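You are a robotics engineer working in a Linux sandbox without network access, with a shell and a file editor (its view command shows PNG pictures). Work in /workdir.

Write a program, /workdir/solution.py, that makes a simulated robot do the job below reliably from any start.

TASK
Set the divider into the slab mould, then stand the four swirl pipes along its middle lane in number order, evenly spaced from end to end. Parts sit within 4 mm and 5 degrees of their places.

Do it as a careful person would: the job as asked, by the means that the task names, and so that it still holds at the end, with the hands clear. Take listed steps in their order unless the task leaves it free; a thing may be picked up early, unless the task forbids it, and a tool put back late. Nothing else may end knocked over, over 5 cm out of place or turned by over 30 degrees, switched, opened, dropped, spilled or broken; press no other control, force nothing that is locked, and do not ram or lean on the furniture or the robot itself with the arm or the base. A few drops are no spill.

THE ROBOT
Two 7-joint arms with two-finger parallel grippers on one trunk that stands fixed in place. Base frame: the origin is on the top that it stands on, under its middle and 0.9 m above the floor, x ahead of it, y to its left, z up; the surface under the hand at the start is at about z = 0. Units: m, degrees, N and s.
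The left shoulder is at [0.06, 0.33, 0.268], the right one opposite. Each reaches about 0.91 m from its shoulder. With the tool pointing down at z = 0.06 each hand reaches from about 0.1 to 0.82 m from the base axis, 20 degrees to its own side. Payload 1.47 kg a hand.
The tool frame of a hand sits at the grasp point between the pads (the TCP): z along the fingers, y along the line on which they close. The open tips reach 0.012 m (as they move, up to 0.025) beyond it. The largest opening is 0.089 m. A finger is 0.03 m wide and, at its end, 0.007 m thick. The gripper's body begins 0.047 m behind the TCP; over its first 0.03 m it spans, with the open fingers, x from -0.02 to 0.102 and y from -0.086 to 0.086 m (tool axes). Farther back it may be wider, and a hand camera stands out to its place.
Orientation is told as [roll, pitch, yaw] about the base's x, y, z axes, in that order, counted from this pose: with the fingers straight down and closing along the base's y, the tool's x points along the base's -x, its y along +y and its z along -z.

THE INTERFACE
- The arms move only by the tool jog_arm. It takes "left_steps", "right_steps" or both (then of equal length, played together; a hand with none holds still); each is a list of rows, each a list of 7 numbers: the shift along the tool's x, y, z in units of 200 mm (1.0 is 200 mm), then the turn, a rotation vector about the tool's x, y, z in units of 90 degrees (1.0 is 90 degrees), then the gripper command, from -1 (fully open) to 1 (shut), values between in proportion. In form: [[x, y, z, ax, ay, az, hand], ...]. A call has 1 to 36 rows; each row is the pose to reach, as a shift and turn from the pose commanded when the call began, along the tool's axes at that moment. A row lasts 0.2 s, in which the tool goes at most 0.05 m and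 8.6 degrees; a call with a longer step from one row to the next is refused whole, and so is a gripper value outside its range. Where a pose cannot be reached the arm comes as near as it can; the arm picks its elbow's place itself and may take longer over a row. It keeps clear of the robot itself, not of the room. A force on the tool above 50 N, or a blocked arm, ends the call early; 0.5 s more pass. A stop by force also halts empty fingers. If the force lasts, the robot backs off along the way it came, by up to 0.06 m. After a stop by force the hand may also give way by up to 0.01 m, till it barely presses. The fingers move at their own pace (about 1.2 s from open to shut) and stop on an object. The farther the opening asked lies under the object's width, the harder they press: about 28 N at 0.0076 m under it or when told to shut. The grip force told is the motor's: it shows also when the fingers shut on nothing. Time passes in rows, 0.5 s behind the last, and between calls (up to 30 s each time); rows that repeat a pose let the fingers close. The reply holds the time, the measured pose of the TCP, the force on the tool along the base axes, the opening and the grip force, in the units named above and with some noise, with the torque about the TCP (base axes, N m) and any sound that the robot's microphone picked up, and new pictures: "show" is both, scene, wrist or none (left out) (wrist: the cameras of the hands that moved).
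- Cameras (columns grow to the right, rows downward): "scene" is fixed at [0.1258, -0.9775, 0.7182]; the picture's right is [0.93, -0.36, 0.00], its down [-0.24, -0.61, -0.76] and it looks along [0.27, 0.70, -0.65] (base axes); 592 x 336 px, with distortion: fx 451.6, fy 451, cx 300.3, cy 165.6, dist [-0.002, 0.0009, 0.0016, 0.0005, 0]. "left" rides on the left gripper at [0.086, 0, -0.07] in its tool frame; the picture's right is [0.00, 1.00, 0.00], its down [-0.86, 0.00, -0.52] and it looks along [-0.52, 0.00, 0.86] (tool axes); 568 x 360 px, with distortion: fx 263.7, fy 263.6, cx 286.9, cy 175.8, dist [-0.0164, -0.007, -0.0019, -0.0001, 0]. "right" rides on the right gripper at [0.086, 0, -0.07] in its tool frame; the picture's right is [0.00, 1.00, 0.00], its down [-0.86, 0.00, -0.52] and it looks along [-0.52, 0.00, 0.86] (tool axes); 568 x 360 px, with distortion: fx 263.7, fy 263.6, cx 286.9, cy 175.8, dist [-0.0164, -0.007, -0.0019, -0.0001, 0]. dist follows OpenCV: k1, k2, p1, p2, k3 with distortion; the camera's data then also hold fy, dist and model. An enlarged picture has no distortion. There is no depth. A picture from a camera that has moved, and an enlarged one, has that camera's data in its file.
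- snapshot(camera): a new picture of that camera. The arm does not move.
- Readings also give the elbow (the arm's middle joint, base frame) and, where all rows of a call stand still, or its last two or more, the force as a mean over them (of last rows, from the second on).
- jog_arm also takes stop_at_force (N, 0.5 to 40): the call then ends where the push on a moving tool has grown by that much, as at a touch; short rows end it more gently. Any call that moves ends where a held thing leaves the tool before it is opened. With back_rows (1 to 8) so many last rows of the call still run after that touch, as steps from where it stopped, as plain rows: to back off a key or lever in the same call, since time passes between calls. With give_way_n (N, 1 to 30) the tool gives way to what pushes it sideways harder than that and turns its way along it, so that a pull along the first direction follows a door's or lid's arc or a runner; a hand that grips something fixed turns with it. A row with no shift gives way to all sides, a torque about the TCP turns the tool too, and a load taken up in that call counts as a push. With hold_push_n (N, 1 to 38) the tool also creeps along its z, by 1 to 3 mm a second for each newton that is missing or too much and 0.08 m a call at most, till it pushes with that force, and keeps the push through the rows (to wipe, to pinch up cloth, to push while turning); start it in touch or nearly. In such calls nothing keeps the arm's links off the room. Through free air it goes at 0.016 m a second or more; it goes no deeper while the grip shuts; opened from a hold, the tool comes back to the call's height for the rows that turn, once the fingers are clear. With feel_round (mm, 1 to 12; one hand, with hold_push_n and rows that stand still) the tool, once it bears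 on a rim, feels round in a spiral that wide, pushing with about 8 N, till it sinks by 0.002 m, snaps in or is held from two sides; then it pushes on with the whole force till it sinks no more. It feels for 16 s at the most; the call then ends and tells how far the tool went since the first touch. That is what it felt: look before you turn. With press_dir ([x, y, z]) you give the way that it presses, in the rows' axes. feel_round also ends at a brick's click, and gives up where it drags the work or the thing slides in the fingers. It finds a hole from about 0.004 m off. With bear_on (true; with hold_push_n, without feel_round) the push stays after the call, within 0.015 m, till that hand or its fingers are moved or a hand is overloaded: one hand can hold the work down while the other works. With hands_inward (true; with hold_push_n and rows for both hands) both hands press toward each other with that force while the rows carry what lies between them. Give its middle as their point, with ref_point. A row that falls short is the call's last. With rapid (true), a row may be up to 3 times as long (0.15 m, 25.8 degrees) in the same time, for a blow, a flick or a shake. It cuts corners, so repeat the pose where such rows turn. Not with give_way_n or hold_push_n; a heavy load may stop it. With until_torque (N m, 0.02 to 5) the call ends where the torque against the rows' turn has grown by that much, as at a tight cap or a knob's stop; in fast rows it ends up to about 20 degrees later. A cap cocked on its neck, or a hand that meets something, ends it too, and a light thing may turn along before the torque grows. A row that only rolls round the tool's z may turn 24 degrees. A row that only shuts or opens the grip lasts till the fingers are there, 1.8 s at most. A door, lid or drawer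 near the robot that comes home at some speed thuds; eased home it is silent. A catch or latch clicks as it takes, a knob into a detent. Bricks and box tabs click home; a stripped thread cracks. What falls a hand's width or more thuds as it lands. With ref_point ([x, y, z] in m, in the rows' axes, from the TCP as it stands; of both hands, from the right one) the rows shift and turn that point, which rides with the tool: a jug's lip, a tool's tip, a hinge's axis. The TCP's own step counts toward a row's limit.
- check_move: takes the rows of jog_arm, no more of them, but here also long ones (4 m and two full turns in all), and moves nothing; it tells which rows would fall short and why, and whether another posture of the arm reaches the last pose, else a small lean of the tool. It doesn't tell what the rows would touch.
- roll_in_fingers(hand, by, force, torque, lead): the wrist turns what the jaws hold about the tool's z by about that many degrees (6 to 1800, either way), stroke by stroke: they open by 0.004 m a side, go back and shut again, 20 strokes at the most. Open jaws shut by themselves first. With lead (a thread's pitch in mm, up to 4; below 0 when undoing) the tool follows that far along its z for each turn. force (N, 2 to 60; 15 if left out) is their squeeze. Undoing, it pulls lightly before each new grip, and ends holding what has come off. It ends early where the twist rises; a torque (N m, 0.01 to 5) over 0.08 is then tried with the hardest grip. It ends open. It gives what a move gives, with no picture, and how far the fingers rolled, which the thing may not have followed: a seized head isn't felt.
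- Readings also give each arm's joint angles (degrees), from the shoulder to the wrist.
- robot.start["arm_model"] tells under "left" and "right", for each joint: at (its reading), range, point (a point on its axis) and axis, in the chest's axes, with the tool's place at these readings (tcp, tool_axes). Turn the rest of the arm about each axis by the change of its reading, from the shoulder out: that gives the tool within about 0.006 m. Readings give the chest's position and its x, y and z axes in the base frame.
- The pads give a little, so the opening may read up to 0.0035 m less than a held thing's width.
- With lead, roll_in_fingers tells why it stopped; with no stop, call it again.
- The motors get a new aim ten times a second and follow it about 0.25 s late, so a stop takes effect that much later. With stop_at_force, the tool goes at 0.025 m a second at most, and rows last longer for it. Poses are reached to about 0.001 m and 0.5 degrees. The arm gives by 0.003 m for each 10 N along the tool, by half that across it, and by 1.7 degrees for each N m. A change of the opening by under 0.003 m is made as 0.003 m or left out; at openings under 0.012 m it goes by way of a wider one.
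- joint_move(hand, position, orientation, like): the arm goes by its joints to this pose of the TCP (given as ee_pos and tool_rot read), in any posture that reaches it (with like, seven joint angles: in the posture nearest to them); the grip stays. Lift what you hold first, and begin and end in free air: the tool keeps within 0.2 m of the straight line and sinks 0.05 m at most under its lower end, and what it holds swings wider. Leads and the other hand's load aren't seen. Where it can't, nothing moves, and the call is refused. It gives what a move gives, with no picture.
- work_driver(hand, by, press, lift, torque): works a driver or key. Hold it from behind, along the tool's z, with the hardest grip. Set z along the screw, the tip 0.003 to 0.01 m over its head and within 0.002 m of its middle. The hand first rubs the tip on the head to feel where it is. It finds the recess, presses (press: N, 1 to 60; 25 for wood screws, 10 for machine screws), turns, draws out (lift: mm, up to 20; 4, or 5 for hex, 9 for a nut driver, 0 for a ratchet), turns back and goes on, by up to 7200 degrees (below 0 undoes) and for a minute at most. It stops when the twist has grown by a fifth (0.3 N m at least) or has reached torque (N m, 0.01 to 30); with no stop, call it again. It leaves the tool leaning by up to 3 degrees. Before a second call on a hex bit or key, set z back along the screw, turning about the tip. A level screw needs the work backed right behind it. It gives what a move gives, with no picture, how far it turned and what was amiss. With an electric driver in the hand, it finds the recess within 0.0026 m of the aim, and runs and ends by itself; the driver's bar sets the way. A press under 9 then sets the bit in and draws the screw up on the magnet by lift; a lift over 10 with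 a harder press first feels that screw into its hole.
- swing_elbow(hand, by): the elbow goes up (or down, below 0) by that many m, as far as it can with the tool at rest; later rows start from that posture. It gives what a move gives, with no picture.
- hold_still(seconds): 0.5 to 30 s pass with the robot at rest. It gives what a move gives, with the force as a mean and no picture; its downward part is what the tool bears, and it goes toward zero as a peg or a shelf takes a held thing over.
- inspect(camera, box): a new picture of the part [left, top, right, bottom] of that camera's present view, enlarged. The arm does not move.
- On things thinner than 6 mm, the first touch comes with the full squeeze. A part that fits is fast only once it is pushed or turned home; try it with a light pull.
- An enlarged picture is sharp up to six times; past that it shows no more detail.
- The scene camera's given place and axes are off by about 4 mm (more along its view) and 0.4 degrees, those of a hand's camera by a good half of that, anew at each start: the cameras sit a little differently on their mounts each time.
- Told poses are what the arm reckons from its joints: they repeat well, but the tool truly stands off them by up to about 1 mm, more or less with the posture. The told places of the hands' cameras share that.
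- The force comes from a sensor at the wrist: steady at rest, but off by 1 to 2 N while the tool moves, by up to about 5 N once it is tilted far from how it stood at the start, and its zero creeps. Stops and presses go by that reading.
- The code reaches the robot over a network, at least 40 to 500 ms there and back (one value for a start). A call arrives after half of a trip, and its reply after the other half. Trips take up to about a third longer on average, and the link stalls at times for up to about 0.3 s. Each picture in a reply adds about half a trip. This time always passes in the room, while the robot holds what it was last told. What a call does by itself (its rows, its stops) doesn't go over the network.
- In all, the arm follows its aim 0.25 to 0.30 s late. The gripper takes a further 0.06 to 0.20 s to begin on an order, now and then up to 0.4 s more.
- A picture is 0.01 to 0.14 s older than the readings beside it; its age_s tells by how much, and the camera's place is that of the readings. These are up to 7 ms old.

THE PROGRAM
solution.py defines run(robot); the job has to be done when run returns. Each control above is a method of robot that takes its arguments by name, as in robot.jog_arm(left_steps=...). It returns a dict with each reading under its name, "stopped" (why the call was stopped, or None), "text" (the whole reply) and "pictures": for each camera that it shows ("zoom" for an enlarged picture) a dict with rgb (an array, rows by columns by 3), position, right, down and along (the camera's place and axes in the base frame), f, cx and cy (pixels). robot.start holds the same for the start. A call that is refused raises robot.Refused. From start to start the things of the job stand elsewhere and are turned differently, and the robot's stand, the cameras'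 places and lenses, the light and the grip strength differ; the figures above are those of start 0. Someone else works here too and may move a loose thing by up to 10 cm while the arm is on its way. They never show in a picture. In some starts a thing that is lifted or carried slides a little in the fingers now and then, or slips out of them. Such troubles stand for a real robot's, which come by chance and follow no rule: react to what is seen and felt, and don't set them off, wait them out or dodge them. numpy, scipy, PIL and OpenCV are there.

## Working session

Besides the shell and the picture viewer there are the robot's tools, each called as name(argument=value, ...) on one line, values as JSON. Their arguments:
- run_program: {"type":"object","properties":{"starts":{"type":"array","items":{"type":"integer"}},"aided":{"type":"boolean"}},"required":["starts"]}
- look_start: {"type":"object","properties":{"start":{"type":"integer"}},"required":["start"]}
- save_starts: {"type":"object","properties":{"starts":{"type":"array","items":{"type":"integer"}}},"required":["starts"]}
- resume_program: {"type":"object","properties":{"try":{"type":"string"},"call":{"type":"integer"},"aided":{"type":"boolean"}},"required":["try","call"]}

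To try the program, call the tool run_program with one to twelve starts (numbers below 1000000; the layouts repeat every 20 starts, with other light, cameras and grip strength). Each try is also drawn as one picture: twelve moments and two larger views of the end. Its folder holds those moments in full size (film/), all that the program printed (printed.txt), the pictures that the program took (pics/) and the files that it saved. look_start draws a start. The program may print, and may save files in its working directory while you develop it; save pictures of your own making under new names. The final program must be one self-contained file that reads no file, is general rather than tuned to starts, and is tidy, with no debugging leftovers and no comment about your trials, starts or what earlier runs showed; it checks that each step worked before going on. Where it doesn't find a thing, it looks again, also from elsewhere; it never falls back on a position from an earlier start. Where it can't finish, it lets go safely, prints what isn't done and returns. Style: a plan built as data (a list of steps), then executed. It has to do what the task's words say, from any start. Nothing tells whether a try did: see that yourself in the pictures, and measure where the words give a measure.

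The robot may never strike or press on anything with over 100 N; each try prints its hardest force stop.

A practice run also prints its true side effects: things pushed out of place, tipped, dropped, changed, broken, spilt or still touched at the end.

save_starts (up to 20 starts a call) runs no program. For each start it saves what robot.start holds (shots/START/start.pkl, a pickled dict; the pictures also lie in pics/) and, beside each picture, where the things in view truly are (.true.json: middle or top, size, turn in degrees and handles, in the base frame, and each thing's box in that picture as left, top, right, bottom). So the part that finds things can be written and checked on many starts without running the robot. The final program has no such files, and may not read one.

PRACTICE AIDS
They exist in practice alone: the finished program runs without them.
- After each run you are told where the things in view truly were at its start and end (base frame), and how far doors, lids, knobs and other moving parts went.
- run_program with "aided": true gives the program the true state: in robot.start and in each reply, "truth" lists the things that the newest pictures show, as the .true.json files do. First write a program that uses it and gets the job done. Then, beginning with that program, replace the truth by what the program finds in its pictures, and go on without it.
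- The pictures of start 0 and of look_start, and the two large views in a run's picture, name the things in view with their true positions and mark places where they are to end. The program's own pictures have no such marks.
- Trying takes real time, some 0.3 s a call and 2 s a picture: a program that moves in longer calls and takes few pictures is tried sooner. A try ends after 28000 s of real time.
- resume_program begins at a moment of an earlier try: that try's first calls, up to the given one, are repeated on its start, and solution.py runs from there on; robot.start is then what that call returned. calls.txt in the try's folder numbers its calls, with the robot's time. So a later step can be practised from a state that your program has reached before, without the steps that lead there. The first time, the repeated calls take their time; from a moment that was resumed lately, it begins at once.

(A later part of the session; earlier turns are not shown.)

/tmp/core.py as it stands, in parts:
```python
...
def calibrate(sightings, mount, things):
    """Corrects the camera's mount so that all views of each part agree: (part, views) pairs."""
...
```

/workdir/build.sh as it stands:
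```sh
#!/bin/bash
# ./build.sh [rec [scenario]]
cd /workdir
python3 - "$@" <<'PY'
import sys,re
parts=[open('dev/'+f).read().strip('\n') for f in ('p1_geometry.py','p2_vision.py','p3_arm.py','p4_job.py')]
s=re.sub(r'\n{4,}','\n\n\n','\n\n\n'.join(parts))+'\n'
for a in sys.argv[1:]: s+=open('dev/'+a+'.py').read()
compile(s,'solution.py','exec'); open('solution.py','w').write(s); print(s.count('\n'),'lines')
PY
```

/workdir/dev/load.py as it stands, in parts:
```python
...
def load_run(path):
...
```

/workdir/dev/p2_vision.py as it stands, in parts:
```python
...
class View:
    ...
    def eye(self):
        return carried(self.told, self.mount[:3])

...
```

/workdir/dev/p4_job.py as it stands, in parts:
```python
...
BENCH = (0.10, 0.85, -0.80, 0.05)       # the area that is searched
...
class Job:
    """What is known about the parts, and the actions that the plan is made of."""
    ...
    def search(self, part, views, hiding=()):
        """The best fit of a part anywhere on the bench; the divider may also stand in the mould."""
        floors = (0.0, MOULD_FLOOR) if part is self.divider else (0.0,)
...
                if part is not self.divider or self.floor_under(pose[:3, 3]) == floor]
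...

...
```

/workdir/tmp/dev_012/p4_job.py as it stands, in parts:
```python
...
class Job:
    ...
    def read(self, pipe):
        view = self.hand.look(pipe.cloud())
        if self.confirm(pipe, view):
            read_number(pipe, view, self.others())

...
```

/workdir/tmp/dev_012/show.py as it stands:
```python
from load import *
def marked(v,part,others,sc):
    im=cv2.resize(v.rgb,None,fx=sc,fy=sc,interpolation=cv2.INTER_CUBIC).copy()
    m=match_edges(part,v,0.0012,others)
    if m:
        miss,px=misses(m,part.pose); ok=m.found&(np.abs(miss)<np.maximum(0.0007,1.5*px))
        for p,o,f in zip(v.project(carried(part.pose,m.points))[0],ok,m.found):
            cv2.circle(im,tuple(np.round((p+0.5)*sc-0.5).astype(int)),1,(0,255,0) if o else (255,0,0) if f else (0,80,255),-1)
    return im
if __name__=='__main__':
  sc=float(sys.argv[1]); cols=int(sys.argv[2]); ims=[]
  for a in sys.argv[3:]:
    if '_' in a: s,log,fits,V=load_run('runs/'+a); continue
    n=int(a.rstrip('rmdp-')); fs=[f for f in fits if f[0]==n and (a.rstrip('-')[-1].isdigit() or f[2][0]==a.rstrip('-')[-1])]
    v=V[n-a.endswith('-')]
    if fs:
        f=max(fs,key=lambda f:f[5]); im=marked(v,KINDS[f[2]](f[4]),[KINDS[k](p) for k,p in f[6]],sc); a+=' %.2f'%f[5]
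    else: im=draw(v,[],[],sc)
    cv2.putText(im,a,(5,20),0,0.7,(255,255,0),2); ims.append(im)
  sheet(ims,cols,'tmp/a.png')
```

```bash
cd /workdir && cat dev/p4_job.py
```

```text
# ---------------------------------------------------------------- the job

BENCH = (0.10, 0.85, -0.80, 0.05)       # the area that is searched
LOOKOUTS = [(0.40, -0.60), (0.48, -0.36), (0.30, -0.40), (0.58, -0.50), (0.45, -0.15)]
NUMBERS = (1, 2, 3, 4)
CARRY_HEIGHT = 0.155                    # of a carried thing's lowest point
TRAVEL_HEIGHT = 0.20                    # the least height of the empty hand on its way
SECOND_TRIES = 0.001 * np.array([(0, 0), (1, 0), (-1, 0), (0, 1.5), (0, -1.5), (2, 0), (-2, 0)])
TOUCH = 4.0                             # newtons that end a careful move

# Where the tool takes a part, in the part's frame.
OVER_BOTH_WALLS = tool_pose([0.0, 0.0, 0.068], 0)
FROM_ABOVE = tool_pose([0.0, 0.0, PIPE_LENGTH + 0.002], 0)
ASLANT = tool_pose([-0.010, 0.0, PIPE_LENGTH - 0.02], 0, -45)
WHILE_LYING = [turn(Y, -90) @ tool_pose([along, 0.0, 0.009], side, pitch)
               for pitch in (0, 20, 40) for along in (0.055, 0.035, 0.075, 0.018, 0.092) for side in (0, 180)]


def lookout(spot):
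    return viewpoint([*spot[:2], 0.46], 90, 22)


def overview(part, quarter_turns=0):
    """The tool pose for a close look down on the mould or the divider."""
    yaw = (heading(part.pose) + 90 * quarter_turns - 30) % 360 + 30
    return viewpoint(carried(shift(*part.middle[:2], 0.34) @ turn(Z, yaw), -0.07 * X), min(yaw, 280), 12)


class Job:
    """What is known about the parts, and the actions that the plan is made of."""

    def __init__(self, robot):
        self.robot = robot
        self.hand = Hand(robot, "right", mid_yaw=150.0)
        self.mould = self.divider = self.jug = None
        self.pipes = []
        self.held = self.hold = self.taken_from = None
        self.free_patch = None          # the bench where the divider stood
        self.pipe_places = []           # where pipes were last seen before they were lost
        self.bumps = []                 # grasps on the way to which the hand touched something
        self.picks = 0

    def others(self, part=None):
        return [thing for thing in (self.mould, self.divider, self.jug, *self.pipes) if thing not in (None, part)]

    def floor_under(self, point):
        inside = np.abs(carried(inverse(self.mould.pose), point)[:2]) < MOULD_INSIDE
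        return MOULD_FLOOR if inside.all() else 0.0

    # ------------------------------------------------------------ finding the mould and the divider

    def look_from(self, tool, around=None):
        self.hand.rise(TRAVEL_HEIGHT)
        self.hand.move(tool)
        return self.hand.look(around)

    def confirm(self, part, view=None):
        """Measures a part afresh where it was last seen; False if it is not there."""
        floor = 0.0 if part is self.mould else self.floor_under(part.middle)
        fitted = measure(part, [view or self.hand.look(part.cloud())], self.others(part), floor)
        if fitted.support > part.sure:
            part.pose = fitted.pose
        return fitted.support > part.sure

    def search(self, part, views, hiding=()):
        """The best fit of a part anywhere on the bench; the divider may also stand in the mould."""
        floors = (0.0, MOULD_FLOOR) if part is self.divider else (0.0,)
        fits = [measure(part.at(pose), views, hiding, floor) for floor in floors
                for pose in likely_poses(part.outline, floor, part.yaws, views, BENCH, 3, hiding)
                if part is not self.divider or self.floor_under(pose[:3, 3]) == floor]
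        return max(fits, key=support_of, default=part)

    def locate(self, part):
        """Looks down on the mould or the divider, and searches the bench if it has been moved."""
        if self.confirm(part, self.look_from(overview(part), part.cloud())):
            return
        for spot in (part.middle, *LOOKOUTS):
            found = self.search(part, [self.look_from(lookout(spot))])
            if found.support > part.sure / 2:
                part.pose = found.pose
                if self.confirm(part, self.look_from(overview(part), part.cloud())):
                    return
        raise Setback(f"the {part.name} is not to be seen")

    def park_left_hand(self):
        left = Hand(self.robot, "left", mid_yaw=0.0)
        goal = tool_pose([0.35, 0.25, 0.40], 0)
        left.move(goal)
        if apart(left.pose, goal)[0] > 0.05:
            raise Setback("the left hand did not get there")

    def survey(self):
        """Finds the mould and the divider, and corrects the camera's mount on views from three sides."""
        self.mould = self.divider = None
        views = [self.look_from(lookout(LOOKOUTS[0]))]
        for spot in LOOKOUTS[1:]:
            views.append(self.look_from(lookout(spot)))
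            parts = [self.search(kind(np.eye(4)), views) for kind in (Mould, Divider)]
            if all(part.support > part.sure / 2 for part in parts):
                break
        else:
            raise Setback("they are not to be seen")
        sightings = []
        for part, sides in zip(parts, ((0, 1, 2), (2, 1, 0))):
            close = [self.look_from(overview(part, side), part.cloud()) for side in sides]
            close = [view for view in close if fit(part, [view]).support > part.sure / 2]
            if len(close) < 2:
                raise Setback(f"a closer look does not show the {part.name}")
            sightings.append((part, views + close))
        calibrate(sightings, self.hand.mount, parts)
        self.mould, self.divider = parts
        self.free_patch = self.divider.pose
        jug = self.search(Jug(np.eye(4)), views, parts)
        self.jug = jug if jug.support > jug.sure else None

    # ------------------------------------------------------------ finding and reading the pipes

    def pipe_guesses(self, view):
        for floor, count in ((0.0, 6), (MOULD_FLOOR, 6)):
            for pose in likely_poses(Pipe.outline, floor, [0.0], [view], BENCH, count, self.others()):
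                if self.floor_under(pose[:3, 3]) == floor:
                    yield Pipe(pose)
        for pose in likely_poses(Pipe.lying_outline, 0.0, np.arange(0.0, 180.0, 5.0), [view], BENCH, 12,
                                 self.others()):
            ends = [carried(pose, end * PIPE_LENGTH / 2 * X) for end in (-1, 1)]
            if any(self.floor_under(end) for end in ends):
                continue
            gaps = [min((np.hypot(*(end - place)[:2]) for place in self.pipe_places), default=0) for end in ends]
            yield Pipe(lying_at(pose[:3, 3], heading(pose) + 180 * (gaps[0] > gaps[1])))

    def find_pipes(self):
        """Looks for the pipes that are not accounted for, and reads their numbers."""
        for spot in LOOKOUTS[1:] + LOOKOUTS[:1]:
            if len(self.pipes) == len(NUMBERS):
                break
            view, known = self.look_from(lookout(spot)), len(self.pipes)
            for guess in self.pipe_guesses(view):
                pipe = fit(guess, [view], self.others())
                is_new = all(np.linalg.norm(pipe.middle - other.middle) > 0.035 for other in self.pipes)
                if is_new and pipe.support > pipe.sure / 2 and self.confirm(pipe):
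                    self.pipes.append(pipe)
                if len(self.pipes) == len(NUMBERS):
                    break
            for pipe in self.pipes[known:]:
                if not self.walk_round(pipe):
                    self.pipes.remove(pipe)

    def reading_poses(self, pipe):
        """Tool poses round a standing pipe, each the one that shows most of the wall not yet seen."""
        upright = shift(*pipe.middle - PIPE_LENGTH / 2 * Z)
        wall = circle(PIPE_RADIUS, DIGIT_BAND[0], angles=np.arange(0, 360, 15)).points
        unseen = 1.5 - unit(wall[:, :2]) @ unit(pipe.middle[:2] - SHOULDER[:2])
        options = []
        for distance, yaw in itertools.product((0.17, 0.11), range(0, 360, 20)):
            eye = carried(shift(*pipe.middle[:2], 0.28) @ turn(Z, yaw), -distance * X)
            tool = viewpoint(eye, np.clip((yaw + 20) % 360 - 20, 45, 275))
            shown = faces(wall, eye - upright[:3, 3], 60)
            for thing in self.others(pipe):
                shown &= ~thing.hides(eye, carried(upright, wall))
            if comfortable(tool):
                options.append((tool, shown & np.roll(shown, 1) & np.roll(shown, -1)))
        for _ in range(min(len(options), 7)):
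            tool, shown = options.pop(np.argmax([unseen @ shown for _, shown in options]))
            unseen[shown] *= 0.1
            yield tool

    def walk_round(self, pipe):
        """Looks at a pipe from one side after another till its number shows; False if no pipe is there."""
        is_there = False
        for count, tool in enumerate(self.reading_poses(pipe), 1):
            view = self.look_from(tool, pipe.cloud())
            if self.confirm(pipe, view):
                is_there = True
                read_number(pipe, view, self.others(pipe))
            if pipe.number or count >= 3 and (pipe.lying or not is_there):
                break
        return is_there

    def pipe_numbered(self, number):
        """The pipe with this number, upright; pipes are searched for and stood up as needed."""
        for _ in range(2 * len(NUMBERS)):
            if all(pipe.number != number for pipe in self.pipes):
                self.find_pipes()
            matching = [pipe for pipe in self.pipes if pipe.number == number]
            unread = [pipe for pipe in self.pipes if not pipe.number]
            fallen = [pipe for pipe in matching or unread if lean(pipe.pose) > 45]
            if fallen:
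                self.stand_up(fallen[0])
            elif len(matching) == 1:
                return matching[0]
            elif not matching and len({pipe.number for pipe in self.pipes}) == len(NUMBERS):
                unread[0].number = number
            else:
                break
        raise Setback("it is not to be found")

    # ------------------------------------------------------------ moving a part

    def best(self, part, options, tool_for):
        """The first of the options that is in reach, clear of the other parts and unlike those that bumped."""
        points = np.vstack([thing.cloud() for thing in self.others(part)])

        def room(tool):
            close = points[np.linalg.norm(points - tool[:3, 3], axis=1) < 0.3]
            return min(clearance(tool, part.opening, close) / 0.004, 1.0) if len(close) else 1.0

        def merit(option):
            tool = tool_for(option)
            bumps = sum(max(0.0, abs(bump[:3, 1] @ tool[:3, 1]) - 0.7) for bump in self.bumps
                        if apart(bump, tool)[0] < 0.012)
            return room(tool) - 3 * bumps - (not comfortable(tool)) / 2

        choice = max(options, key=merit, default=None)
        if choice is None or room(tool_for(choice)) < 0.2:
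            raise Setback(f"the hand has no room at the {part.name}")
        return choice

    def pick(self, part, grasp):
        """Comes down on a part by sight and touch, and grips it."""
        hand = self.hand
        hand.rise(TRAVEL_HEIGHT)
        hand.set_opening(part.opening)
        hand.move(raised(part.pose @ grasp, TRAVEL_HEIGHT))
        for height in (part.cloud()[:, 2].max() + 0.03, (part.pose @ grasp)[2, 3]):
            if not self.confirm(part):
                self.pipes = [pipe for pipe in self.pipes if pipe is not part]
                raise Setback(f"the {part.name} is no longer where it was")
            if hand.feel(raised(part.pose @ grasp, height), TOUCH):
                self.bumps.append(part.pose @ grasp)
                raise Setback("the hand touched something on its way down")
        if not near(hand.pose, part.pose @ grasp, 0.003, 3.0):
            self.bumps.append(part.pose @ grasp)
            raise Setback(f"the hand does not reach the {part.name}")
        self.picks += 1
        self.held, self.taken_from, self.hold = part, part.pose, inverse(hand.pose) @ part.pose
        hand.grip(part.width)

    def watch(self, base=None):
        """Measures how far the held part has slid in the fingers, and checks that its base is still there."""
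        part, tool = self.held, self.hand.pose
        part.pose = tool @ self.hold
        views = [self.hand.look(), self.hand.look(part.cloud())]
        pads = shift(*tool[:3, 3]) @ turn(Z, heading(tool @ FINGERS_DOWN))
        best = part.at(part.pose)
        best.support = 0.75 * part.sure
        for slide in np.arange(0.0, 0.045, 0.004):
            fitted = fit(part.at(shift(z=-slide) @ part.pose), views, self.others(part), IN_THE_FINGERS, pads, 0.005)
            best = max(best, fitted, key=support_of)
            if best.support > CLEAR_FIT:
                break
        part.pose, self.hold = best.pose, inverse(tool) @ best.pose
        if base and fit(base, views, self.others(base), UNMOVED, reach=0.002).support < base.sure / 2:
            raise Setback(f"the {base.name} is no longer where it was")

    def carry(self, place):
        """Lifts the held part clear of everything and brings it over a place."""
        def lifted(pose):
            return shift(z=CARRY_HEIGHT - self.held.at(pose).cloud()[:, 2].min()) @ pose @ inverse(self.hold)

        self.hand.rise(lifted(self.held.pose)[2, 3], step=0.012)
        self.watch()
        self.hand.rise(max(lifted(self.held.pose)[2, 3], lifted(place)[2, 3]), step=0.012)
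        self.hand.move(lifted(place), step=0.025)

    def put(self, place, base=None, rim=0.0):
        """Lowers the held part to its place, past the rim of a base if there is one, and lets go."""
        def wanted(above):
            return shift(z=above) @ place @ shift(*aside)

        def lower(above):
            return self.hand.feel(wanted(above) @ inverse(self.hold), TOUCH)

        def line_up(above, base):
            for _ in range(3):
                touched = lower(above)
                self.watch(base)
                if touched or near(self.hand.aim @ self.hold, wanted(above), 0.0007, 0.7):
                    break
            return near(self.held.pose, wanted(above), 0.002, 2.0)

        aside = (0.0, 0.0)
        self.carry(wanted(0.0))
        for aside in SECOND_TRIES:
            if line_up(rim + 0.016, base):
                if line_up(0.003, None) or near(self.held.pose, wanted(0.0), 0.002, 2.0):
                    lower(-0.0015)
                    self.let_go(wanted(0.0))
                    return
            self.hand.rise((wanted(rim + 0.016) @ inverse(self.hold))[2, 3], step=0.012)
        raise Setback(f"the {self.held.name} does not go into its place")

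    def let_go(self, pose):
        self.hand.set_opening(self.held.opening)
        self.held.pose, self.held = pose, None
        self.hand.rise(TRAVEL_HEIGHT, step=0.02)

    def recover(self):
        """Puts back what is held, raises the hand, lets things settle and forgets the loose pipes."""
        lost = self.held
        with contextlib.suppress(Setback, self.robot.Refused):
            if self.hand.holding:
                self.put(self.taken_from)
        with contextlib.suppress(Setback, self.robot.Refused):
            if self.hand.holding:
                self.hand.feel(shift(z=-CARRY_HEIGHT) @ self.hand.aim, TOUCH)
        with contextlib.suppress(Setback, self.robot.Refused):
            if self.held:
                self.let_go(self.taken_from)
            self.hand.rise(TRAVEL_HEIGHT, step=0.02)
            self.robot.hold_still(seconds=2.0)
        self.pipe_places += [pipe.middle for pipe in self.pipes if not pipe.lying]
        self.pipes = [pipe for pipe in self.pipes if pipe is not lost and self.floor_under(pipe.middle)]

    # ------------------------------------------------------------ standing a fallen pipe up

    def free_place(self, pipe, pose_at, yaws):
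        """A pose in the free patch at which the hand can hold the pipe aslant."""
        spots = carried(self.free_patch, np.array([*itertools.product((0, 0.04, -0.04), (0, 0.03, -0.03), [0])]))
        spots = [spot for spot in spots
                 if all(np.hypot(*(spot - other.middle)[:2]) > 0.1 for other in self.pipes if other is not pipe)]
        return self.best(pipe, [pose_at(spot, yaw) for spot in spots for yaw in yaws], lambda pose: pose @ ASLANT)

    def stand_up(self, pipe):
        """Lays a pipe in the free patch with its top end outward, and tips it upright from there."""
        outward = (255, 270, 240, 225)
        if not pipe.lying:
            foot = pipe.middle * [1, 1, 0]
            pipe.pose = self.best(pipe, [shift(*foot) @ turn(Z, yaw) for yaw in (90, 270, 60, 240, 120, 210)],
                                  lambda pose: pose @ ASLANT)
            place = self.free_place(pipe, lying_at, outward)
            self.pick(pipe, ASLANT)
            self.put(place)
            pipe.pose = upended(pipe.pose)

        pipe.pose = lying_at(pipe.middle, pointing(pipe.pose))
        place = self.free_place(pipe, lying_at, outward)
        if not near(pipe.pose, place, 0.03, 20):
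            self.pick(pipe, self.best(pipe, WHILE_LYING, lambda grasp: pipe.pose @ grasp))
            self.put(place)

        place = self.free_place(pipe, lambda spot, yaw: shift(*spot) @ turn(Z, yaw), (270, 240, 90, 60, 120))
        self.pick(pipe, ASLANT)
        self.put(place)
        self.pipes.remove(pipe)

    # ------------------------------------------------------------ the steps

    @property
    def seat(self):
        return self.mould.pose @ shift(z=MOULD_FLOOR)

    def slot(self, number):
        """A pipe's place: the middle of its equal share of the lane, number 1 on the left.

        The divider has some play in the mould; the place is reckoned halfway between the two.
        """
        return blend(self.seat, self.divider.pose, 0.5) @ shift(x=LANE[0] * (1 - (2 * number - 1) / len(NUMBERS)))

    def divider_seated(self):
        self.locate(self.mould)
        self.locate(self.divider)
        if self.seat[:3, 0] @ self.divider.pose[:3, 0] < 0:
            self.divider.pose = self.divider.pose @ turn(Z, 180)
        return near(self.divider.pose, self.seat, 0.004, 2.5)

    def set_divider(self):
        if self.divider_seated():
            return
        if any(self.floor_under(pipe.middle) for pipe in self.pipes):
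            raise Setback("it seems out of place, but pipes stand in it")
        self.pick(self.divider, OVER_BOTH_WALLS)
        self.put(self.seat, self.mould, MOULD_RIM - MOULD_FLOOR)
        if not self.divider_seated():
            raise Setback("it does not sit on the mould's floor")

    def pipe_placed(self, pipe):
        if not self.divider_seated():
            raise Setback("the divider is not in the mould")
        if not self.floor_under(pipe.middle):
            return False
        if not self.confirm(pipe):
            self.pipes.remove(pipe)
            raise Setback("it is not seen standing in the lane")
        return np.linalg.norm(pipe.middle - pipe.at(self.slot(pipe.number)).middle) < 0.0025 and lean(pipe.pose) < 3

    def stand_pipe(self, number):
        """The fingers close across the lane; where they can, they leave the number facing the robot."""
        pipe = self.pipe_numbered(number)
        if self.pipe_placed(pipe):
            return
        grasps = [(spin, turn(Z, side) @ FROM_ABOVE @ turn(Y, pitch))
                  for pitch in (0, 20) for spin in sorted(range(-90, 90, 5), key=abs) for side in (0, 180)]
        spin, grasp = self.best(pipe, grasps, lambda option: pipe.pose @ turn(Z, option[0]) @ option[1])
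        pipe.pose = pipe.pose @ turn(Z, spin)
        self.pick(pipe, grasp)
        self.put(self.slot(number), self.divider, PLATE_HEIGHT)
        if not self.pipe_placed(pipe):
            raise Setback("it stands beside its place")


# ---------------------------------------------------------------- the plan

Step = namedtuple("Step", "what action arguments vital")

PREPARATION = [
    Step("move the left hand aside", Job.park_left_hand, (), True),
    Step("find the mould and the divider", Job.survey, (), True),
]
WORK = [
    Step("set the divider into the mould", Job.set_divider, (), True),
    *[Step(f"stand pipe {number} in the middle lane", Job.stand_pipe, (number,), False) for number in NUMBERS],
]
ATTEMPTS, PASSES = 10, 3


def attempt(job, step):
    for _ in range(ATTEMPTS):
        try:
            step.action(job, *step.arguments)
            return True
        except (Setback, job.robot.Refused) as reason:
            print(f"{step.what}: {reason}")
            job.recover()
    return False


def execute(job, steps):
    """Takes the steps in their order and returns those that are not done."""
    undone = []
    for index, step in enumerate(steps):
        if not attempt(job, step):
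            undone.append(step)
            if step.vital:
                return undone + steps[index + 1:]
    return undone


def run(robot):
    job = Job(robot)
    undone = execute(job, PREPARATION)
    if undone:
        undone += WORK
    else:
        for _ in range(PASSES):         # a step leaves alone what it finds done, so the last pass only checks
            picks = job.picks
            undone = execute(job, WORK)
            if job.picks == picks or any(step.vital for step in undone):
                break
    print("Not done: " + "; ".join(step.what for step in undone) if undone else "Done.")
```

```bash
cd /workdir && cat dev/t12.py && cat dev/drop.py && cat dev/rec.py && cat dev/load.py && ls runs | tail -30
```

```text
from show import *
import glob
class Jug(Part):
    name, height, sure = "jug", 0.135, 0.5
    outline = circle(float(sys.argv[1]), 0.135, angles=np.arange(0,360,4.0))
    def edges(self, eye): return self.outline
ims=[]
for path in sorted(glob.glob('runs/013*'))[:12]:
    s,log,fits,V=load_run(path); ks=sorted(V); vs=[V[k] for k in ks[:8]]
    t=[t for t in s['truth'] if t['name']=='lye jug'][0]
    hide=[KINDS[n]([f for f in fits if f[2]==n and f[0]<22][-1][4]) for n in ('mould','divider')]
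    fs=[fit(Jug(p),vs,hide) for p in likely_poses(Jug.outline,0.0,[0.0],vs,BENCH,4,hide)]
    print(path[14:],[(np.round((f.middle-t['centre'])[:2]*1000).tolist(),round(float(f.support),2)) for f in fs])
    if not ims: ims=[marked(v,max(fs,key=support_of),[],0.6) for v in vs]
sheet(ims,4,'tmp/a.png')

# ---- development scenario: let one pipe fall over
def _topple(job):
    if _STATE.get('toppled'): return
    rng = np.random.default_rng(int(job.robot.start['pictures']['right']['rgb'].sum()))
    job.find_pipes()
    pipe = job.pipes[rng.integers(len(job.pipes))]
    spin = job.best(pipe, list(rng.permutation(np.arange(-180, 180, 5))), lambda by: pipe.pose @ turn(Z, by) @ FROM_ABOVE)
    pipe.pose = pipe.pose @ turn(Z, spin)
    job.pick(pipe, FROM_ABOVE)
    job.hand.rise(0.27)
    a = rng.uniform(0, 6.28); goal = job.hand.aim
    goal = shift(*goal[:3, 3]) @ turn([np.cos(a), np.sin(a), 0], rng.uniform(12, 20)) @ shift(*-goal[:3, 3]) @ goal
    job.hand.move(goal); job.hand.set_opening(0.06)
    _STATE['toppled'] = True; job.hand.holding = False
    job.robot.hold_still(seconds=3.0)
    raise Setback('TOPPLED %s' % pipe.number)
WORK.insert(1, Step('topple', _topple, (), False))


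# ---- development wrapper
import pickle as _pickle, traceback as _tb, time as _time
_LOG = open('trace.txt', 'w')
_STATE = dict(truth=None, clock=0.0, n=0)
def _say(*a): print('[%3d %6.1f]' % (_STATE['n'], _STATE['clock']), *a, file=_LOG, flush=True)
class _Rec:
    def __init__(s, robot):
        s._r = robot; s.start = robot.start; s.Refused = robot.Refused; s.log = []
    def __getattr__(s, name):
        def call(**k):
            r = getattr(s._r, name)(**k); s.log.append((name, k, r)); _STATE['n'] += 1
            _STATE['clock'] = r.get('clock', _STATE['clock'])
            if r.get('pictures'): _STATE['truth'] = r.get('truth')
            if r.get('stopped'): _say('STOP', r['stopped'][:70], r.get('right_ee_pos'), r.get('right_wrist_force'))
            if 'sound' in r.get('text', '').lower() or 'thud' in r.get('text', ''): _say('SOUND', r['text'][-150:].replace('\n', ' '))
            return r
        return call
def _err(part):
    names = {'mould': 'slab mould', 'divider': 'mould divider', 'pipe': 'swirl pipe', 'jug': 'lye jug'}
    c = [t for t in _STATE['truth'] or () if t['name'] == names[part.name]]
    if not c: return ''
    t = min(c, key=lambda t: np.linalg.norm(part.middle - t['centre']))
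    return 'err %s tilt %.1f/%s' % (np.round((part.middle - t['centre']) * 1000, 1), lean(part.pose), t['tilt']) + (
        ' yaw %.1f' % (wrapped(2 * (heading(part.pose) - t['yaw'])) / 2) if part.name != 'pipe' else '')
_fit = fit
def fit(part, views, others=(), play=ON_A_SURFACE, frame=None, reach=0.008):
    import sys
    f = _fit(part, views, others, play, frame, reach)
    who = sys._getframe(1).f_code.co_name + '<' + sys._getframe(2).f_code.co_name
    if who.startswith('measure'): return f
    _say('  fit', who, part.name, np.round(f.middle, 4), 'lying' * bool(getattr(f, 'lying', 0)), 'sup %.2f moved %.1f' % (f.support, 1000 * np.linalg.norm(f.middle - part.middle)), _err(f))
    _FITS.append((_STATE['n'], who, part.name, part.pose, f.pose, f.support, [(o.name, o.pose) for o in others], views[0].mount.copy()))
    return f
_FITS = []
_measure = measure
def measure(part, views, others, floor):
    import sys
    f = _measure(part, views, others, floor)
    who = sys._getframe(1).f_code.co_name + '<' + sys._getframe(2).f_code.co_name
    _say('  fit', who, part.name, np.round(f.middle, 4), ('lying %.0f' % pointing(f.pose)) * bool(getattr(f, 'lying', 0)), 'sup %.2f moved %.1f' % (f.support, 1000 * np.linalg.norm(f.middle - part.middle)), _err(f))
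    _FITS.append((_STATE['n'], who, part.name, part.pose, f.pose, f.support, [(o.name, o.pose) for o in others], views[0].mount.copy()))
    return f
def _wrap(cls, name):
    f = getattr(cls, name)
    def g(self, *a, **k):
        _say(name, *[getattr(x, 'name', '') for x in a], *[x for x in a if isinstance(x, int)])
        return f(self, *a, **k)
    setattr(cls, name, g)
for _n in ('pick', 'put', 'let_go', 'recover', 'locate', 'find_pipes', 'stand_up', 'pipe_numbered'): _wrap(Job, _n)
_read = read_number
def read_number(pipe, view, things):
    _read(pipe, view, things); _say('  read', np.round(pipe.middle, 3), pipe.number, 'yaw %.0f lean %.0f' % (heading(pipe.pose), lean(pipe.pose)))
_run = run
def run(robot):
    rec = _Rec(robot); t0 = _time.process_time()
    try:
        _run(rec)
    except Exception:
        print(_tb.format_exc()[-900:])
    print('clock %.0f cpu %.0f calls %d' % (_STATE['clock'], _time.process_time() - t0, _STATE['n']))
    _pickle.dump((robot.start, rec.log), open('log.pkl', 'wb')); _pickle.dump(_FITS, open('fits.pkl', 'wb'))
import os
os.environ['OMP_NUM_THREADS']=os.environ['OPENBLAS_NUM_THREADS']='1'
import pickle, numpy as np, sys, cv2
cv2.setNumThreads(1)
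here=os.path.dirname(__file__)
src=''.join(open(os.path.join(here,f)).read()+'\n' for f in sorted(os.listdir(here)) if f.startswith('p') and f[1].isdigit())
exec(compile(src,'core','exec'))
open('/tmp/core.py','w').write(src)
def pose_of(r,side='right'):
    p=shift(*r[side+'_ee_pos']); p[:3,:3]=Rotation.from_euler('xyz',r[side+'_tool_rot'],degrees=True).as_matrix(); return p@FINGERS_DOWN
def load(path):
    start,log=pickle.load(open(path+'/log.pkl','rb'))
    mount=np.zeros(6); out=[]; last=start
    for name,k,r in log:
        if 'right_ee_pos' in r: last=r
        if name=='inspect':
            v=View(r['pictures']['zoom'],pose_of(last),last['right_grip_width'],mount); v.rgb=r['pictures']['zoom']['rgb']; v.truth=r.get('truth'); out.append(v)
    return start,out,mount
def tr(start,name): return [t for t in start['truth'] if t['name']==name]
def draw(view,parts,others=(),scale=1,fingers=False):
    im=cv2.resize(view.rgb,None,fx=scale,fy=scale,interpolation=cv2.INTER_CUBIC).copy()
    for part in parts:
        e=part.edges(carried(inverse(part.pose),view.eye)); P=carried(part.pose,e.points)
        sh=view.shows(P,[*parts,*others]); px=view.project(P)[0]
        for p,s in zip(px,sh):
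            if s: cv2.circle(im,tuple(np.round((p+0.5)*scale-0.5).astype(int)),1,(255,0,0),-1)
    if fingers:
        for lo,hi in finger_boxes(view.opening):
            c=np.array(list(itertools.product(*zip(lo,hi)))); px=view.project(carried(view.tool,c))[0]*scale
            for i in range(8):
                for j in range(i):
                    if bin(i^j).count('1')==1: cv2.line(im,tuple(np.clip(px[i],-5000,5000).astype(int)),tuple(np.clip(px[j],-5000,5000).astype(int)),(0,255,0),1)
    return im
def sheet(ims,cols,path,scale=1):
    from PIL import Image
    h=max(i.shape[0] for i in ims); w=max(i.shape[1] for i in ims); rows=-(-len(ims)//cols)
    S=np.zeros((rows*h,cols*w,3),np.uint8)
    for k,i in enumerate(ims): S[k//cols*h:k//cols*h+i.shape[0],k%cols*w:k%cols*w+i.shape[1]]=i
    if scale!=1: S=cv2.resize(S,None,fx=scale,fy=scale,interpolation=cv2.INTER_AREA)
    Image.fromarray(S).save(path)
KINDS={'mould':Mould,'divider':Divider,'pipe':Pipe,'jug':Jug}
class Lazy(dict):
    last=(None,None)
    def __getitem__(s,n):
        if s.last[0]!=n:
            r,pose,op,m=dict.__getitem__(s,n)
            v=View(r['pictures']['zoom'],pose,op,m); v.rgb=r['pictures']['zoom']['rgb']; v.truth=r.get('truth'); s.last=(n,v)
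        return s.last[1]
def load_run(path):
    start,log=pickle.load(open(path+'/log.pkl','rb')); fits=pickle.load(open(path+'/fits.pkl','rb'))
    views=Lazy(); last=start
    for n,(name,k,r) in enumerate(log,1):
        if 'right_ee_pos' in r: last=r
        if name=='inspect':
            m=[f[7] for f in fits if f[0]>=n]
            views[n]=(r,pose_of(last),last['right_grip_width'],(m[0] if m else fits[-1][7]).copy())
    return start,log,fits,views
010_start0
011_start0
012_start1
012_start10
012_start11
012_start19
012_start2
012_start3
012_start4
012_start5
012_start6
012_start7
012_start8
012_start9
013_start1
013_start10
013_start11
013_start12
013_start13
013_start14
013_start19
013_start2
013_start3
013_start5
013_start6
013_start8
014_start15
014_start16
014_start17
014_start18
```

```bash
cd /workdir && python3 - <<'E'
p='dev/p4_job.py'; s=open(p).read()
s=s.replace("""            sightings.append((part, views + close))
        calibrate(sightings, self.hand.mount, parts)""","""            sightings.append((part, close))
        calibrate([(part, views + close) for part, close in sightings], self.hand.mount, parts)""")
s=s.replace("""jug = self.search(Jug(np.eye(4)), views, parts)""","""jug = self.search(Jug(np.eye(4)), views + [view for _, close in sightings for view in close], parts)""")
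s=s.replace("part.yaws, views, BENCH, 3, hiding)","part.yaws, views, BENCH, 4, hiding)")
open(p,'w').write(s)
E
cat > dev/t13.py <<'E'
from show import *
import glob,time
for path in sorted(glob.glob('runs/013*'))+sorted(glob.glob('runs/014*')):
    s,log,fits,V=load_run(path); ks=sorted(V); vs=[V[k] for k in ks[:8]]
    t=[t for t in s['truth'] if t['name']=='lye jug'][0]
    hide=[KINDS[n]([f for f in fits if f[2]==n and f[0]<22][-1][4]) for n in ('mould','divider')]
    job=Job.__new__(Job); job.divider=hide[1]; job.mould=hide[0]
    t0=time.time(); f=job.search(Jug(np.eye(4)),vs,hide)
    print(path[5:],np.round((f.middle-t['centre'])*1000).tolist(),round(float(f.support),2),round(time.time()-t0,1))
E
cd /workdir && python3 dev/t13.py
```

```text
013_start1 [-7.0, 15.0, -0.0] 0.6 1.6
013_start10 [-1.0, 19.0, -1.0] 0.52 1.4
013_start11 [-7.0, 11.0, -1.0] 0.57 1.6
013_start12 [-6.0, 10.0, -0.0] 0.61 1.7
013_start13 [-7.0, 11.0, -0.0] 0.54 1.2
013_start14 [1.0, 6.0, -1.0] 0.34 1.4
013_start19 [-4.0, 14.0, -0.0] 0.45 1.5
013_start2 [7.0, 7.0, -0.0] 0.38 1.4
013_start3 [-9.0, 12.0, -1.0] 0.55 1.7
013_start5 [-7.0, 10.0, -1.0] 0.53 1.4
013_start6 [-6.0, 13.0, -1.0] 0.67 1.5
013_start8 [1.0, 14.0, -0.0] 0.53 1.6
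014_start15 [-8.0, 14.0, -0.0] 0.59 1.2
014_start16 [-7.0, 17.0, -0.0] 0.43 1.6
014_start17 [2.0, 13.0, -0.0] 0.52 1.6
014_start18 [-0.0, 12.0, -0.0] 0.52 1.5
```

```bash
cd /workdir && ./build.sh rec drop
```

```text
1224 lines
```

run_program(starts=[18,23,24,25,26,27], aided=true)

```text
start 18: the program ran to its end; ended at 1198 s after 880 calls; force stops 0; side effects: none; picture: runs/015_start18/film.png
truly, at the start (base frame, m): mould divider middle [0.472, -0.565, 0.05], turned -90.0 degrees; swirl pipe middle [0.44, -0.372, 0.055], turned -102.0 degrees; swirl pipe middle [0.569, -0.376, 0.055], turned -16.0 degrees; swirl pipe middle [0.566, -0.19, 0.055], turned -88.0 degrees; swirl pipe middle [0.727, -0.362, 0.055], turned 25.0 degrees; silicone spatula middle [0.383, 0.092, 0.108], turned 130.0 degrees; slab mould middle [0.265, -0.45, 0.039], turned -90.0 degrees; lye jug middle [0.41, -0.228, 0.068], turned 110.0 degrees; mixing bowl middle [0.355, 0.146, 0.076], turned -41.0 degrees; white work mat middle [0.474, 0.155, 0.001], turned -90.0 degrees; fragrance jar middle [0.622, 0.19, 0.046], turned -78.0 degrees; spray head middle [0.215, -0.165, 0.149], slid to -0.0 (shut 0.0, open 0.007); jar lid middle [0.65, -0.235, 0.007], turned -90.0 degrees; bamboo swirl stick middle [0.26, -0.665, 0.004], turned -2.0 degrees; dial middle [0.735, -0.245, 0.048], turned to 0.0 degrees (shut 0.0, open 355.0); alcohol spray middle [0.215, -0.165, 0.067], turned -90.0 degrees
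truly, at the end (base frame, m): mould divider middle [0.266, -0.451, 0.061], turned -90.0 degrees; swirl pipe middle [0.266, -0.358, 0.066], turned -91.0 degrees; swirl pipe middle [0.266, -0.42, 0.066], turned -90.0 degrees; swirl pipe middle [0.266, -0.482, 0.066], turned -90.0 degrees; swirl pipe middle [0.681, -0.297, 0.028], turned 35.0 degrees; dial middle [0.735, -0.245, 0.048], turned to 0.0 degrees (shut 0.0, open 355.0); kitchen timer middle [0.735, -0.245, 0.017], turned -80.0 degrees; jar lid middle [0.648, -0.231, 0.007], turned -90.0 degrees; lye jug middle [0.41, -0.228, 0.068], turned 110.0 degrees; silicone spatula middle [0.383, 0.092, 0.108], turned 130.0 degrees; mould lid middle [0.678, -0.585, 0.016], turned -90.0 degrees; mixing bowl middle [0.355, 0.146, 0.076], turned -41.0 degrees; white work mat middle [0.474, 0.155, 0.001], turned -90.0 degrees
truly, parts that move: spray head slides from 0 (shut) to 7 (open) mm: -0 at the start, -0 to -0 on the way, -0 at the end; dial turns from 0 (shut) to 355 (open) degrees: 0 at the start, 0 to 0 on the way, 0 at the end
topple: TOPPLED 4
stand pipe 4 in the middle lane: the pipe is no longer where it was
stand pipe 4 in the middle lane: the pipe is no longer where it was
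stand pipe 4 in the middle lane: the pipe is no longer where it was
stand pipe 4 in the middle lane: the pipe is no longer where it was
stand pipe 4 in the middle lane: the pipe is no longer where it was
stand pipe 4 in the middle lane: the pipe is no longer where it was
stand pipe 4 in the middle lane: the pipe is no longer where it was
stand pipe 4 in the middle lane: the pipe is no longer where it was
stand pipe 4 in the middle lane: the pipe is no longer where it was
stand pipe 4 in the middle lane: the pipe is no longer where it was
stand pipe 4 in the middle lane: the pipe is no longer where it was
stand pipe 4 in the middle lane: the pipe is no longer where it was
stand pipe 4 in the middle lane: the pipe is no longer where it was
stand pipe 4 in the middle lane: the pipe is no longer where it was
stand pipe 4 in the middle lane: the pipe is no longer where it was
stand pipe 4 in the middle lane: the pipe is no longer where it was
stand pipe 4 in the middle lane: it is not to be found
stand pipe 4 in the middle lane: the pipe is no longer where it was
stand pipe 4 in the middle lane: the pipe is no longer where it was
stand pipe 4 in the middle lane: the pipe is no longer where it was
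Not done: stand pipe 4 in the middle lane
clock 1198 cpu 191 calls 880

start 23: the program ran to its end; ended at 1466 s after 727 calls; force stops 0; side effects: none; picture: runs/015_start23/film.png
truly, at the start (base frame, m): mould divider middle [0.472, -0.615, 0.05], turned -90.0 degrees; swirl pipe middle [0.415, -0.422, 0.055], turned -69.0 degrees; swirl pipe middle [0.51, -0.443, 0.055], turned -89.0 degrees; swirl pipe middle [0.553, -0.362, 0.055], turned -165.0 degrees; swirl pipe middle [0.576, -0.287, 0.055], turned -20.0 degrees; silicone spatula middle [0.383, 0.042, 0.108], turned 130.0 degrees; mixing bowl middle [0.355, 0.096, 0.076], turned -41.0 degrees; spray head middle [0.215, -0.215, 0.149], slid to -0.0 (shut 0.0, open 0.007); lye jug middle [0.41, -0.278, 0.068], turned 110.0 degrees; white work mat middle [0.475, 0.105, 0.001], turned -91.0 degrees; alcohol spray middle [0.215, -0.215, 0.067], turned -90.0 degrees; slab mould middle [0.265, -0.5, 0.039], turned -90.0 degrees; fragrance jar middle [0.622, 0.14, 0.046], turned -78.0 degrees
truly, at the end (base frame, m): mould divider middle [0.266, -0.501, 0.061], turned -90.0 degrees; swirl pipe middle [0.266, -0.409, 0.066], turned -91.0 degrees; swirl pipe middle [0.265, -0.469, 0.066], turned -91.0 degrees; swirl pipe middle [0.265, -0.531, 0.066], turned -90.0 degrees; swirl pipe middle [0.265, -0.593, 0.066], turned -90.0 degrees; slab mould middle [0.265, -0.5, 0.039], turned -90.0 degrees; bamboo swirl stick middle [0.26, -0.715, 0.004], turned -2.0 degrees; lye jug middle [0.41, -0.278, 0.068], turned 110.0 degrees; alcohol spray middle [0.215, -0.215, 0.067], turned -90.0 degrees; silicone spatula middle [0.383, 0.042, 0.108], turned 130.0 degrees; mixing bowl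 middle [0.355, 0.096, 0.076], turned -41.0 degrees; white work mat middle [0.475, 0.105, 0.001], turned -91.0 degrees
truly, parts that move: spray head slides from 0 (shut) to 7 (open) mm: -0 at the start, -0 to -0 on the way, -0 at the end; dial turns from 0 (shut) to 355 (open) degrees: 0 at the start, 0 to 0 on the way, 0 at the end
set the divider into the mould: the divider is no longer where it was
topple: TOPPLED 2
stand pipe 2 in the middle lane: it slipped out of the fingers
stand pipe 2 in the middle lane: it slipped out of the fingers
stand pipe 2 in the middle lane: the hand does not reach the pipe
stand pipe 2 in the middle lane: the hand does not reach the pipe
stand pipe 2 in the middle lane: the hand does not reach the pipe
stand pipe 2 in the middle lane: it slipped out of the fingers
stand pipe 2 in the middle lane: the hand does not reach the pipe
stand pipe 2 in the middle lane: it slipped out of the fingers
stand pipe 2 in the middle lane: the hand does not reach the pipe
Done.
clock 1464 cpu 98 calls 727

start 24: the program ran to its end; ended at 1326 s after 685 calls; force stops 0; side effects: none; picture: runs/015_start24/film.png
truly, at the start (base frame, m): mould divider middle [0.472, -0.565, 0.05], turned -90.0 degrees; swirl pipe middle [0.41, -0.397, 0.055], turned -74.0 degrees; swirl pipe middle [0.505, -0.382, 0.055], turned -102.0 degrees; swirl pipe middle [0.561, -0.293, 0.055], turned 72.0 degrees; swirl pipe middle [0.692, -0.396, 0.055], turned 138.0 degrees; spray head middle [0.215, -0.165, 0.149], slid to -0.0 (shut 0.0, open 0.007); silicone spatula middle [0.383, 0.092, 0.108], turned 130.0 degrees; slab mould middle [0.265, -0.45, 0.039], turned -90.0 degrees; lye jug middle [0.41, -0.228, 0.068], turned 110.0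 degrees; alcohol spray middle [0.215, -0.165, 0.067], turned -90.0 degrees; mixing bowl middle [0.355, 0.146, 0.076], turned -41.0 degrees; bamboo swirl stick middle [0.26, -0.665, 0.004], turned -2.0 degrees; mould lid middle [0.678, -0.585, 0.016], turned -90.0 degrees; white work mat middle [0.475, 0.155, 0.001], turned -91.0 degrees; jar lid middle [0.65, -0.235, 0.007], turned -90.0 degrees
truly, at the end (base frame, m): mould divider middle [0.265, -0.45, 0.061], turned -90.0 degrees; swirl pipe middle [0.391, -0.328, 0.021], turned -179.0 degrees; swirl pipe middle [0.265, -0.419, 0.066], turned -91.0 degrees; swirl pipe middle [0.265, -0.48, 0.066], turned -92.0 degrees; swirl pipe middle [0.265, -0.541, 0.066], turned -90.0 degrees; slab mould middle [0.265, -0.45, 0.039], turned -90.0 degrees; spray head middle [0.215, -0.165, 0.149], slid to -0.0 (shut 0.0, open 0.007); bamboo swirl stick middle [0.26, -0.665, 0.004], turned -2.0 degrees; lye jug middle [0.41, -0.228, 0.068], turned 110.0 degrees; silicone spatula middle [0.383, 0.092, 0.108], turned 130.0 degrees; alcohol spray middle [0.215, -0.165, 0.067], turned -90.0 degrees; mixing bowl middle [0.355, 0.146, 0.076], turned -41.0 degrees; white work mat middle [0.475, 0.155, 0.001], turned -91.0 degrees
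truly, parts that move: spray head slides from 0 (shut) to 7 (open) mm: -0 at the start, -0 to -0 on the way, -0 at the end; dial turns from 0 (shut) to 355 (open) degrees: 0 at the start, 0 to 0 on the way, 0 at the end
topple: TOPPLED 1
stand pipe 1 in the middle lane: the hand has no room at the pipe
stand pipe 1 in the middle lane: the hand has no room at the pipe
stand pipe 1 in the middle lane: the hand has no room at the pipe
stand pipe 1 in the middle lane: the hand has no room at the pipe
stand pipe 1 in the middle lane: the hand has no room at the pipe
stand pipe 1 in the middle lane: the hand has no room at the pipe
stand pipe 1 in the middle lane: the hand has no room at the pipe
stand pipe 1 in the middle lane: the hand has no room at the pipe
stand pipe 1 in the middle lane: the hand has no room at the pipe
stand pipe 1 in the middle lane: the hand has no room at the pipe
stand pipe 1 in the middle lane: the hand has no room at the pipe
stand pipe 1 in the middle lane: the hand has no room at the pipe
stand pipe 1 in the middle lane: the hand has no room at the pipe
stand pipe 1 in the middle lane: the hand has no room at the pipe
stand pipe 1 in the middle lane: the hand has no room at the pipe
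stand pipe 1 in the middle lane: the hand has no room at the pipe
stand pipe 1 in the middle lane: the hand has no room at the pipe
stand pipe 1 in the middle lane: the hand has no room at the pipe
stand pipe 1 in the middle lane: the hand has no room at the pipe
stand pipe 1 in the middle lane: the hand has no room at the pipe
Not done: stand pipe 1 in the middle lane
clock 1325 cpu 77 calls 685

start 25: the program ran to its end; ended at 594 s after 399 calls; force stops 0; side effects: none; picture: runs/015_start25/film.png
truly, at the start (base frame, m): mould divider middle [0.472, -0.565, 0.05], turned -90.0 degrees; swirl pipe middle [0.414, -0.391, 0.055], turned -83.0 degrees; swirl pipe middle [0.538, -0.384, 0.055], turned -89.0 degrees; swirl pipe middle [0.558, -0.294, 0.055], turned 83.0 degrees; swirl pipe middle [0.709, -0.376, 0.055], turned 3.0 degrees; slab mould middle [0.265, -0.45, 0.039], turned -90.0 degrees; silicone spatula middle [0.383, 0.092, 0.108], turned 130.0 degrees; lye jug middle [0.41, -0.228, 0.068], turned 110.0 degrees; spray head middle [0.215, -0.165, 0.149], slid to -0.0 (shut 0.0, open 0.007); alcohol spray middle [0.215, -0.165, 0.067], turned -90.0 degrees; mixing bowl middle [0.355, 0.146, 0.076], turned -41.0 degrees; bamboo swirl stick middle [0.26, -0.665, 0.004], turned -2.0 degrees; jar lid middle [0.65, -0.235, 0.007], turned -90.0 degrees; white work mat middle [0.474, 0.155, 0.001], turned -90.0 degrees; dial middle [0.735, -0.245, 0.048], turned to 0.0 degrees (shut 0.0, open 355.0); fragrance jar middle [0.622, 0.19, 0.046], turned -78.0 degrees
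truly, at the end (base frame, m): mould divider middle [0.265, -0.45, 0.061], turned -90.0 degrees; swirl pipe middle [0.266, -0.357, 0.066], turned -90.0 degrees; swirl pipe middle [0.265, -0.419, 0.066], turned -90.0 degrees; swirl pipe middle [0.265, -0.481, 0.066], turned -91.0 degrees; swirl pipe middle [0.265, -0.542, 0.066], turned -91.0 degrees; slab mould middle [0.265, -0.45, 0.039], turned -90.0 degrees; spray head middle [0.215, -0.165, 0.149], slid to -0.0 (shut 0.0, open 0.007); bamboo swirl stick middle [0.26, -0.665, 0.004], turned -2.0 degrees; lye jug middle [0.41, -0.228, 0.068], turned 110.0 degrees; silicone spatula middle [0.383, 0.092, 0.108], turned 130.0 degrees; alcohol spray middle [0.215, -0.165, 0.067], turned -90.0 degrees; mixing bowl middle [0.355, 0.146, 0.076], turned -41.0 degrees; white work mat middle [0.474, 0.155, 0.001], turned -90.0 degrees
truly, parts that move: spray head slides from 0 (shut) to 7 (open) mm: -0 at the start, -0 to -0 on the way, -0 at the end; dial turns from 0 (shut) to 355 (open) degrees: 0 at the start, 0 to 0 on the way, 0 at the end
topple: TOPPLED 1
Done.
clock 594 cpu 31 calls 399

start 26: the program ran to its end; ended at 474 s after 323 calls; force stops 0; side effects: none; picture: runs/015_start26/film.png
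truly, at the start (base frame, m): mould divider middle [0.522, -0.565, 0.05], turned -90.0 degrees; swirl pipe middle [0.468, -0.382, 0.055], turned -105.0 degrees; swirl pipe middle [0.537, -0.362, 0.055], turned -93.0 degrees; swirl pipe middle [0.612, -0.298, 0.055], turned -97.0 degrees; swirl pipe middle [0.704, -0.38, 0.055], turned 129.0 degrees; silicone spatula middle [0.433, 0.092, 0.108], turned 130.0 degrees; spray head middle [0.265, -0.165, 0.149], slid to -0.0 (shut 0.0, open 0.007); mixing bowl middle [0.405, 0.146, 0.076], turned -41.0 degrees; lye jug middle [0.46, -0.228, 0.068], turned 110.0 degrees; slab mould middle [0.315, -0.45, 0.039], turned -90.0 degrees; alcohol spray middle [0.265, -0.165, 0.067], turned -90.0 degrees; white work mat middle [0.524, 0.155, 0.001], turned -90.0 degrees; bamboo swirl stick middle [0.31, -0.665, 0.004], turned -2.0 degrees; fragrance jar middle [0.672, 0.19, 0.046], turned -78.0 degrees
truly, at the end (base frame, m): mould divider middle [0.316, -0.451, 0.061], turned -90.0 degrees; swirl pipe middle [0.317, -0.358, 0.066], turned -90.0 degrees; swirl pipe middle [0.316, -0.419, 0.066], turned -90.0 degrees; swirl pipe middle [0.315, -0.48, 0.066], turned -90.0 degrees; swirl pipe middle [0.317, -0.542, 0.066], turned -90.0 degrees; slab mould middle [0.315, -0.45, 0.039], turned -90.0 degrees; spray head middle [0.265, -0.165, 0.149], slid to -0.0 (shut 0.0, open 0.007); bamboo swirl stick middle [0.31, -0.665, 0.004], turned -2.0 degrees; lye jug middle [0.46, -0.228, 0.068], turned 110.0 degrees; silicone spatula middle [0.433, 0.092, 0.108], turned 130.0 degrees; alcohol spray middle [0.265, -0.165, 0.067], turned -90.0 degrees; mixing bowl middle [0.405, 0.146, 0.076], turned -41.0 degrees; white work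 mat middle [0.524, 0.155, 0.001], turned -90.0 degrees
truly, parts that move: spray head slides from 0 (shut) to 7 (open) mm: -0 at the start, -0 to -0 on the way, -0 at the end; dial turns from 0 (shut) to 355 (open) degrees: 0 at the start, 0 to 0 on the way, 0 at the end
topple: TOPPLED 3
Done.
clock 474 cpu 29 calls 323

start 27: the program ran to its end; ended at 507 s after 320 calls; force stops 0; side effects: none; picture: runs/015_start27/film.png
truly, at the start (base frame, m): mould divider middle [0.472, -0.565, 0.05], turned -90.0 degrees; swirl pipe middle [0.424, -0.382, 0.055], turned -92.0 degrees; swirl pipe middle [0.498, -0.4, 0.055], turned -84.0 degrees; swirl pipe middle [0.559, -0.242, 0.055], turned -61.0 degrees; swirl pipe middle [0.711, -0.373, 0.055], turned -153.0 degrees; silicone spatula middle [0.383, 0.092, 0.108], turned 130.0 degrees; slab mould middle [0.265, -0.45, 0.039], turned -90.0 degrees; lye jug middle [0.41, -0.228, 0.068], turned 110.0 degrees; mixing bowl middle [0.355, 0.146, 0.076], turned -41.0 degrees; white work mat middle [0.474, 0.155, 0.001], turned -90.0 degrees; bamboo swirl stick middle [0.26, -0.665, 0.004], turned -2.0 degrees; fragrance jar middle [0.622, 0.19, 0.046], turned -78.0 degrees; mould lid middle [0.678, -0.585, 0.016], turned -90.0 degrees; jar lid middle [0.65, -0.235, 0.007], turned -90.0 degrees; dial middle [0.735, -0.245, 0.048], turned to 0.0 degrees (shut 0.0, open 355.0); kitchen timer middle [0.735, -0.245, 0.017], turned -80.0 degrees
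truly, at the end (base frame, m): mould divider middle [0.265, -0.451, 0.061], turned -90.0 degrees; swirl pipe middle [0.266, -0.358, 0.066], turned -93.0 degrees; swirl pipe middle [0.265, -0.418, 0.066], turned -90.0 degrees; swirl pipe middle [0.266, -0.481, 0.066], turned -90.0 degrees; swirl pipe middle [0.266, -0.541, 0.066], turned -90.0 degrees; slab mould middle [0.265, -0.45, 0.039], turned -90.0 degrees; spray head middle [0.215, -0.165, 0.149], slid to -0.0 (shut 0.0, open 0.007); bamboo swirl stick middle [0.26, -0.665, 0.004], turned -2.0 degrees; lye jug middle [0.41, -0.228, 0.068], turned 110.0 degrees; silicone spatula middle [0.383, 0.092, 0.108], turned 130.0 degrees; alcohol spray middle [0.215, -0.165, 0.067], turned -90.0 degrees; mixing bowl middle [0.355, 0.146, 0.076], turned -41.0 degrees; white work mat middle [0.474, 0.155, 0.001], turned -90.0 degrees
truly, parts that move: dial turns from 0 (shut) to 355 (open) degrees: 0 at the start, 0 to 0 on the way, 0 at the end; spray head slides from 0 (shut) to 7 (open) mm: -0 at the start, -0 to -0 on the way, -0 at the end
topple: TOPPLED 2
Done.
clock 506 cpu 24 calls 320
```

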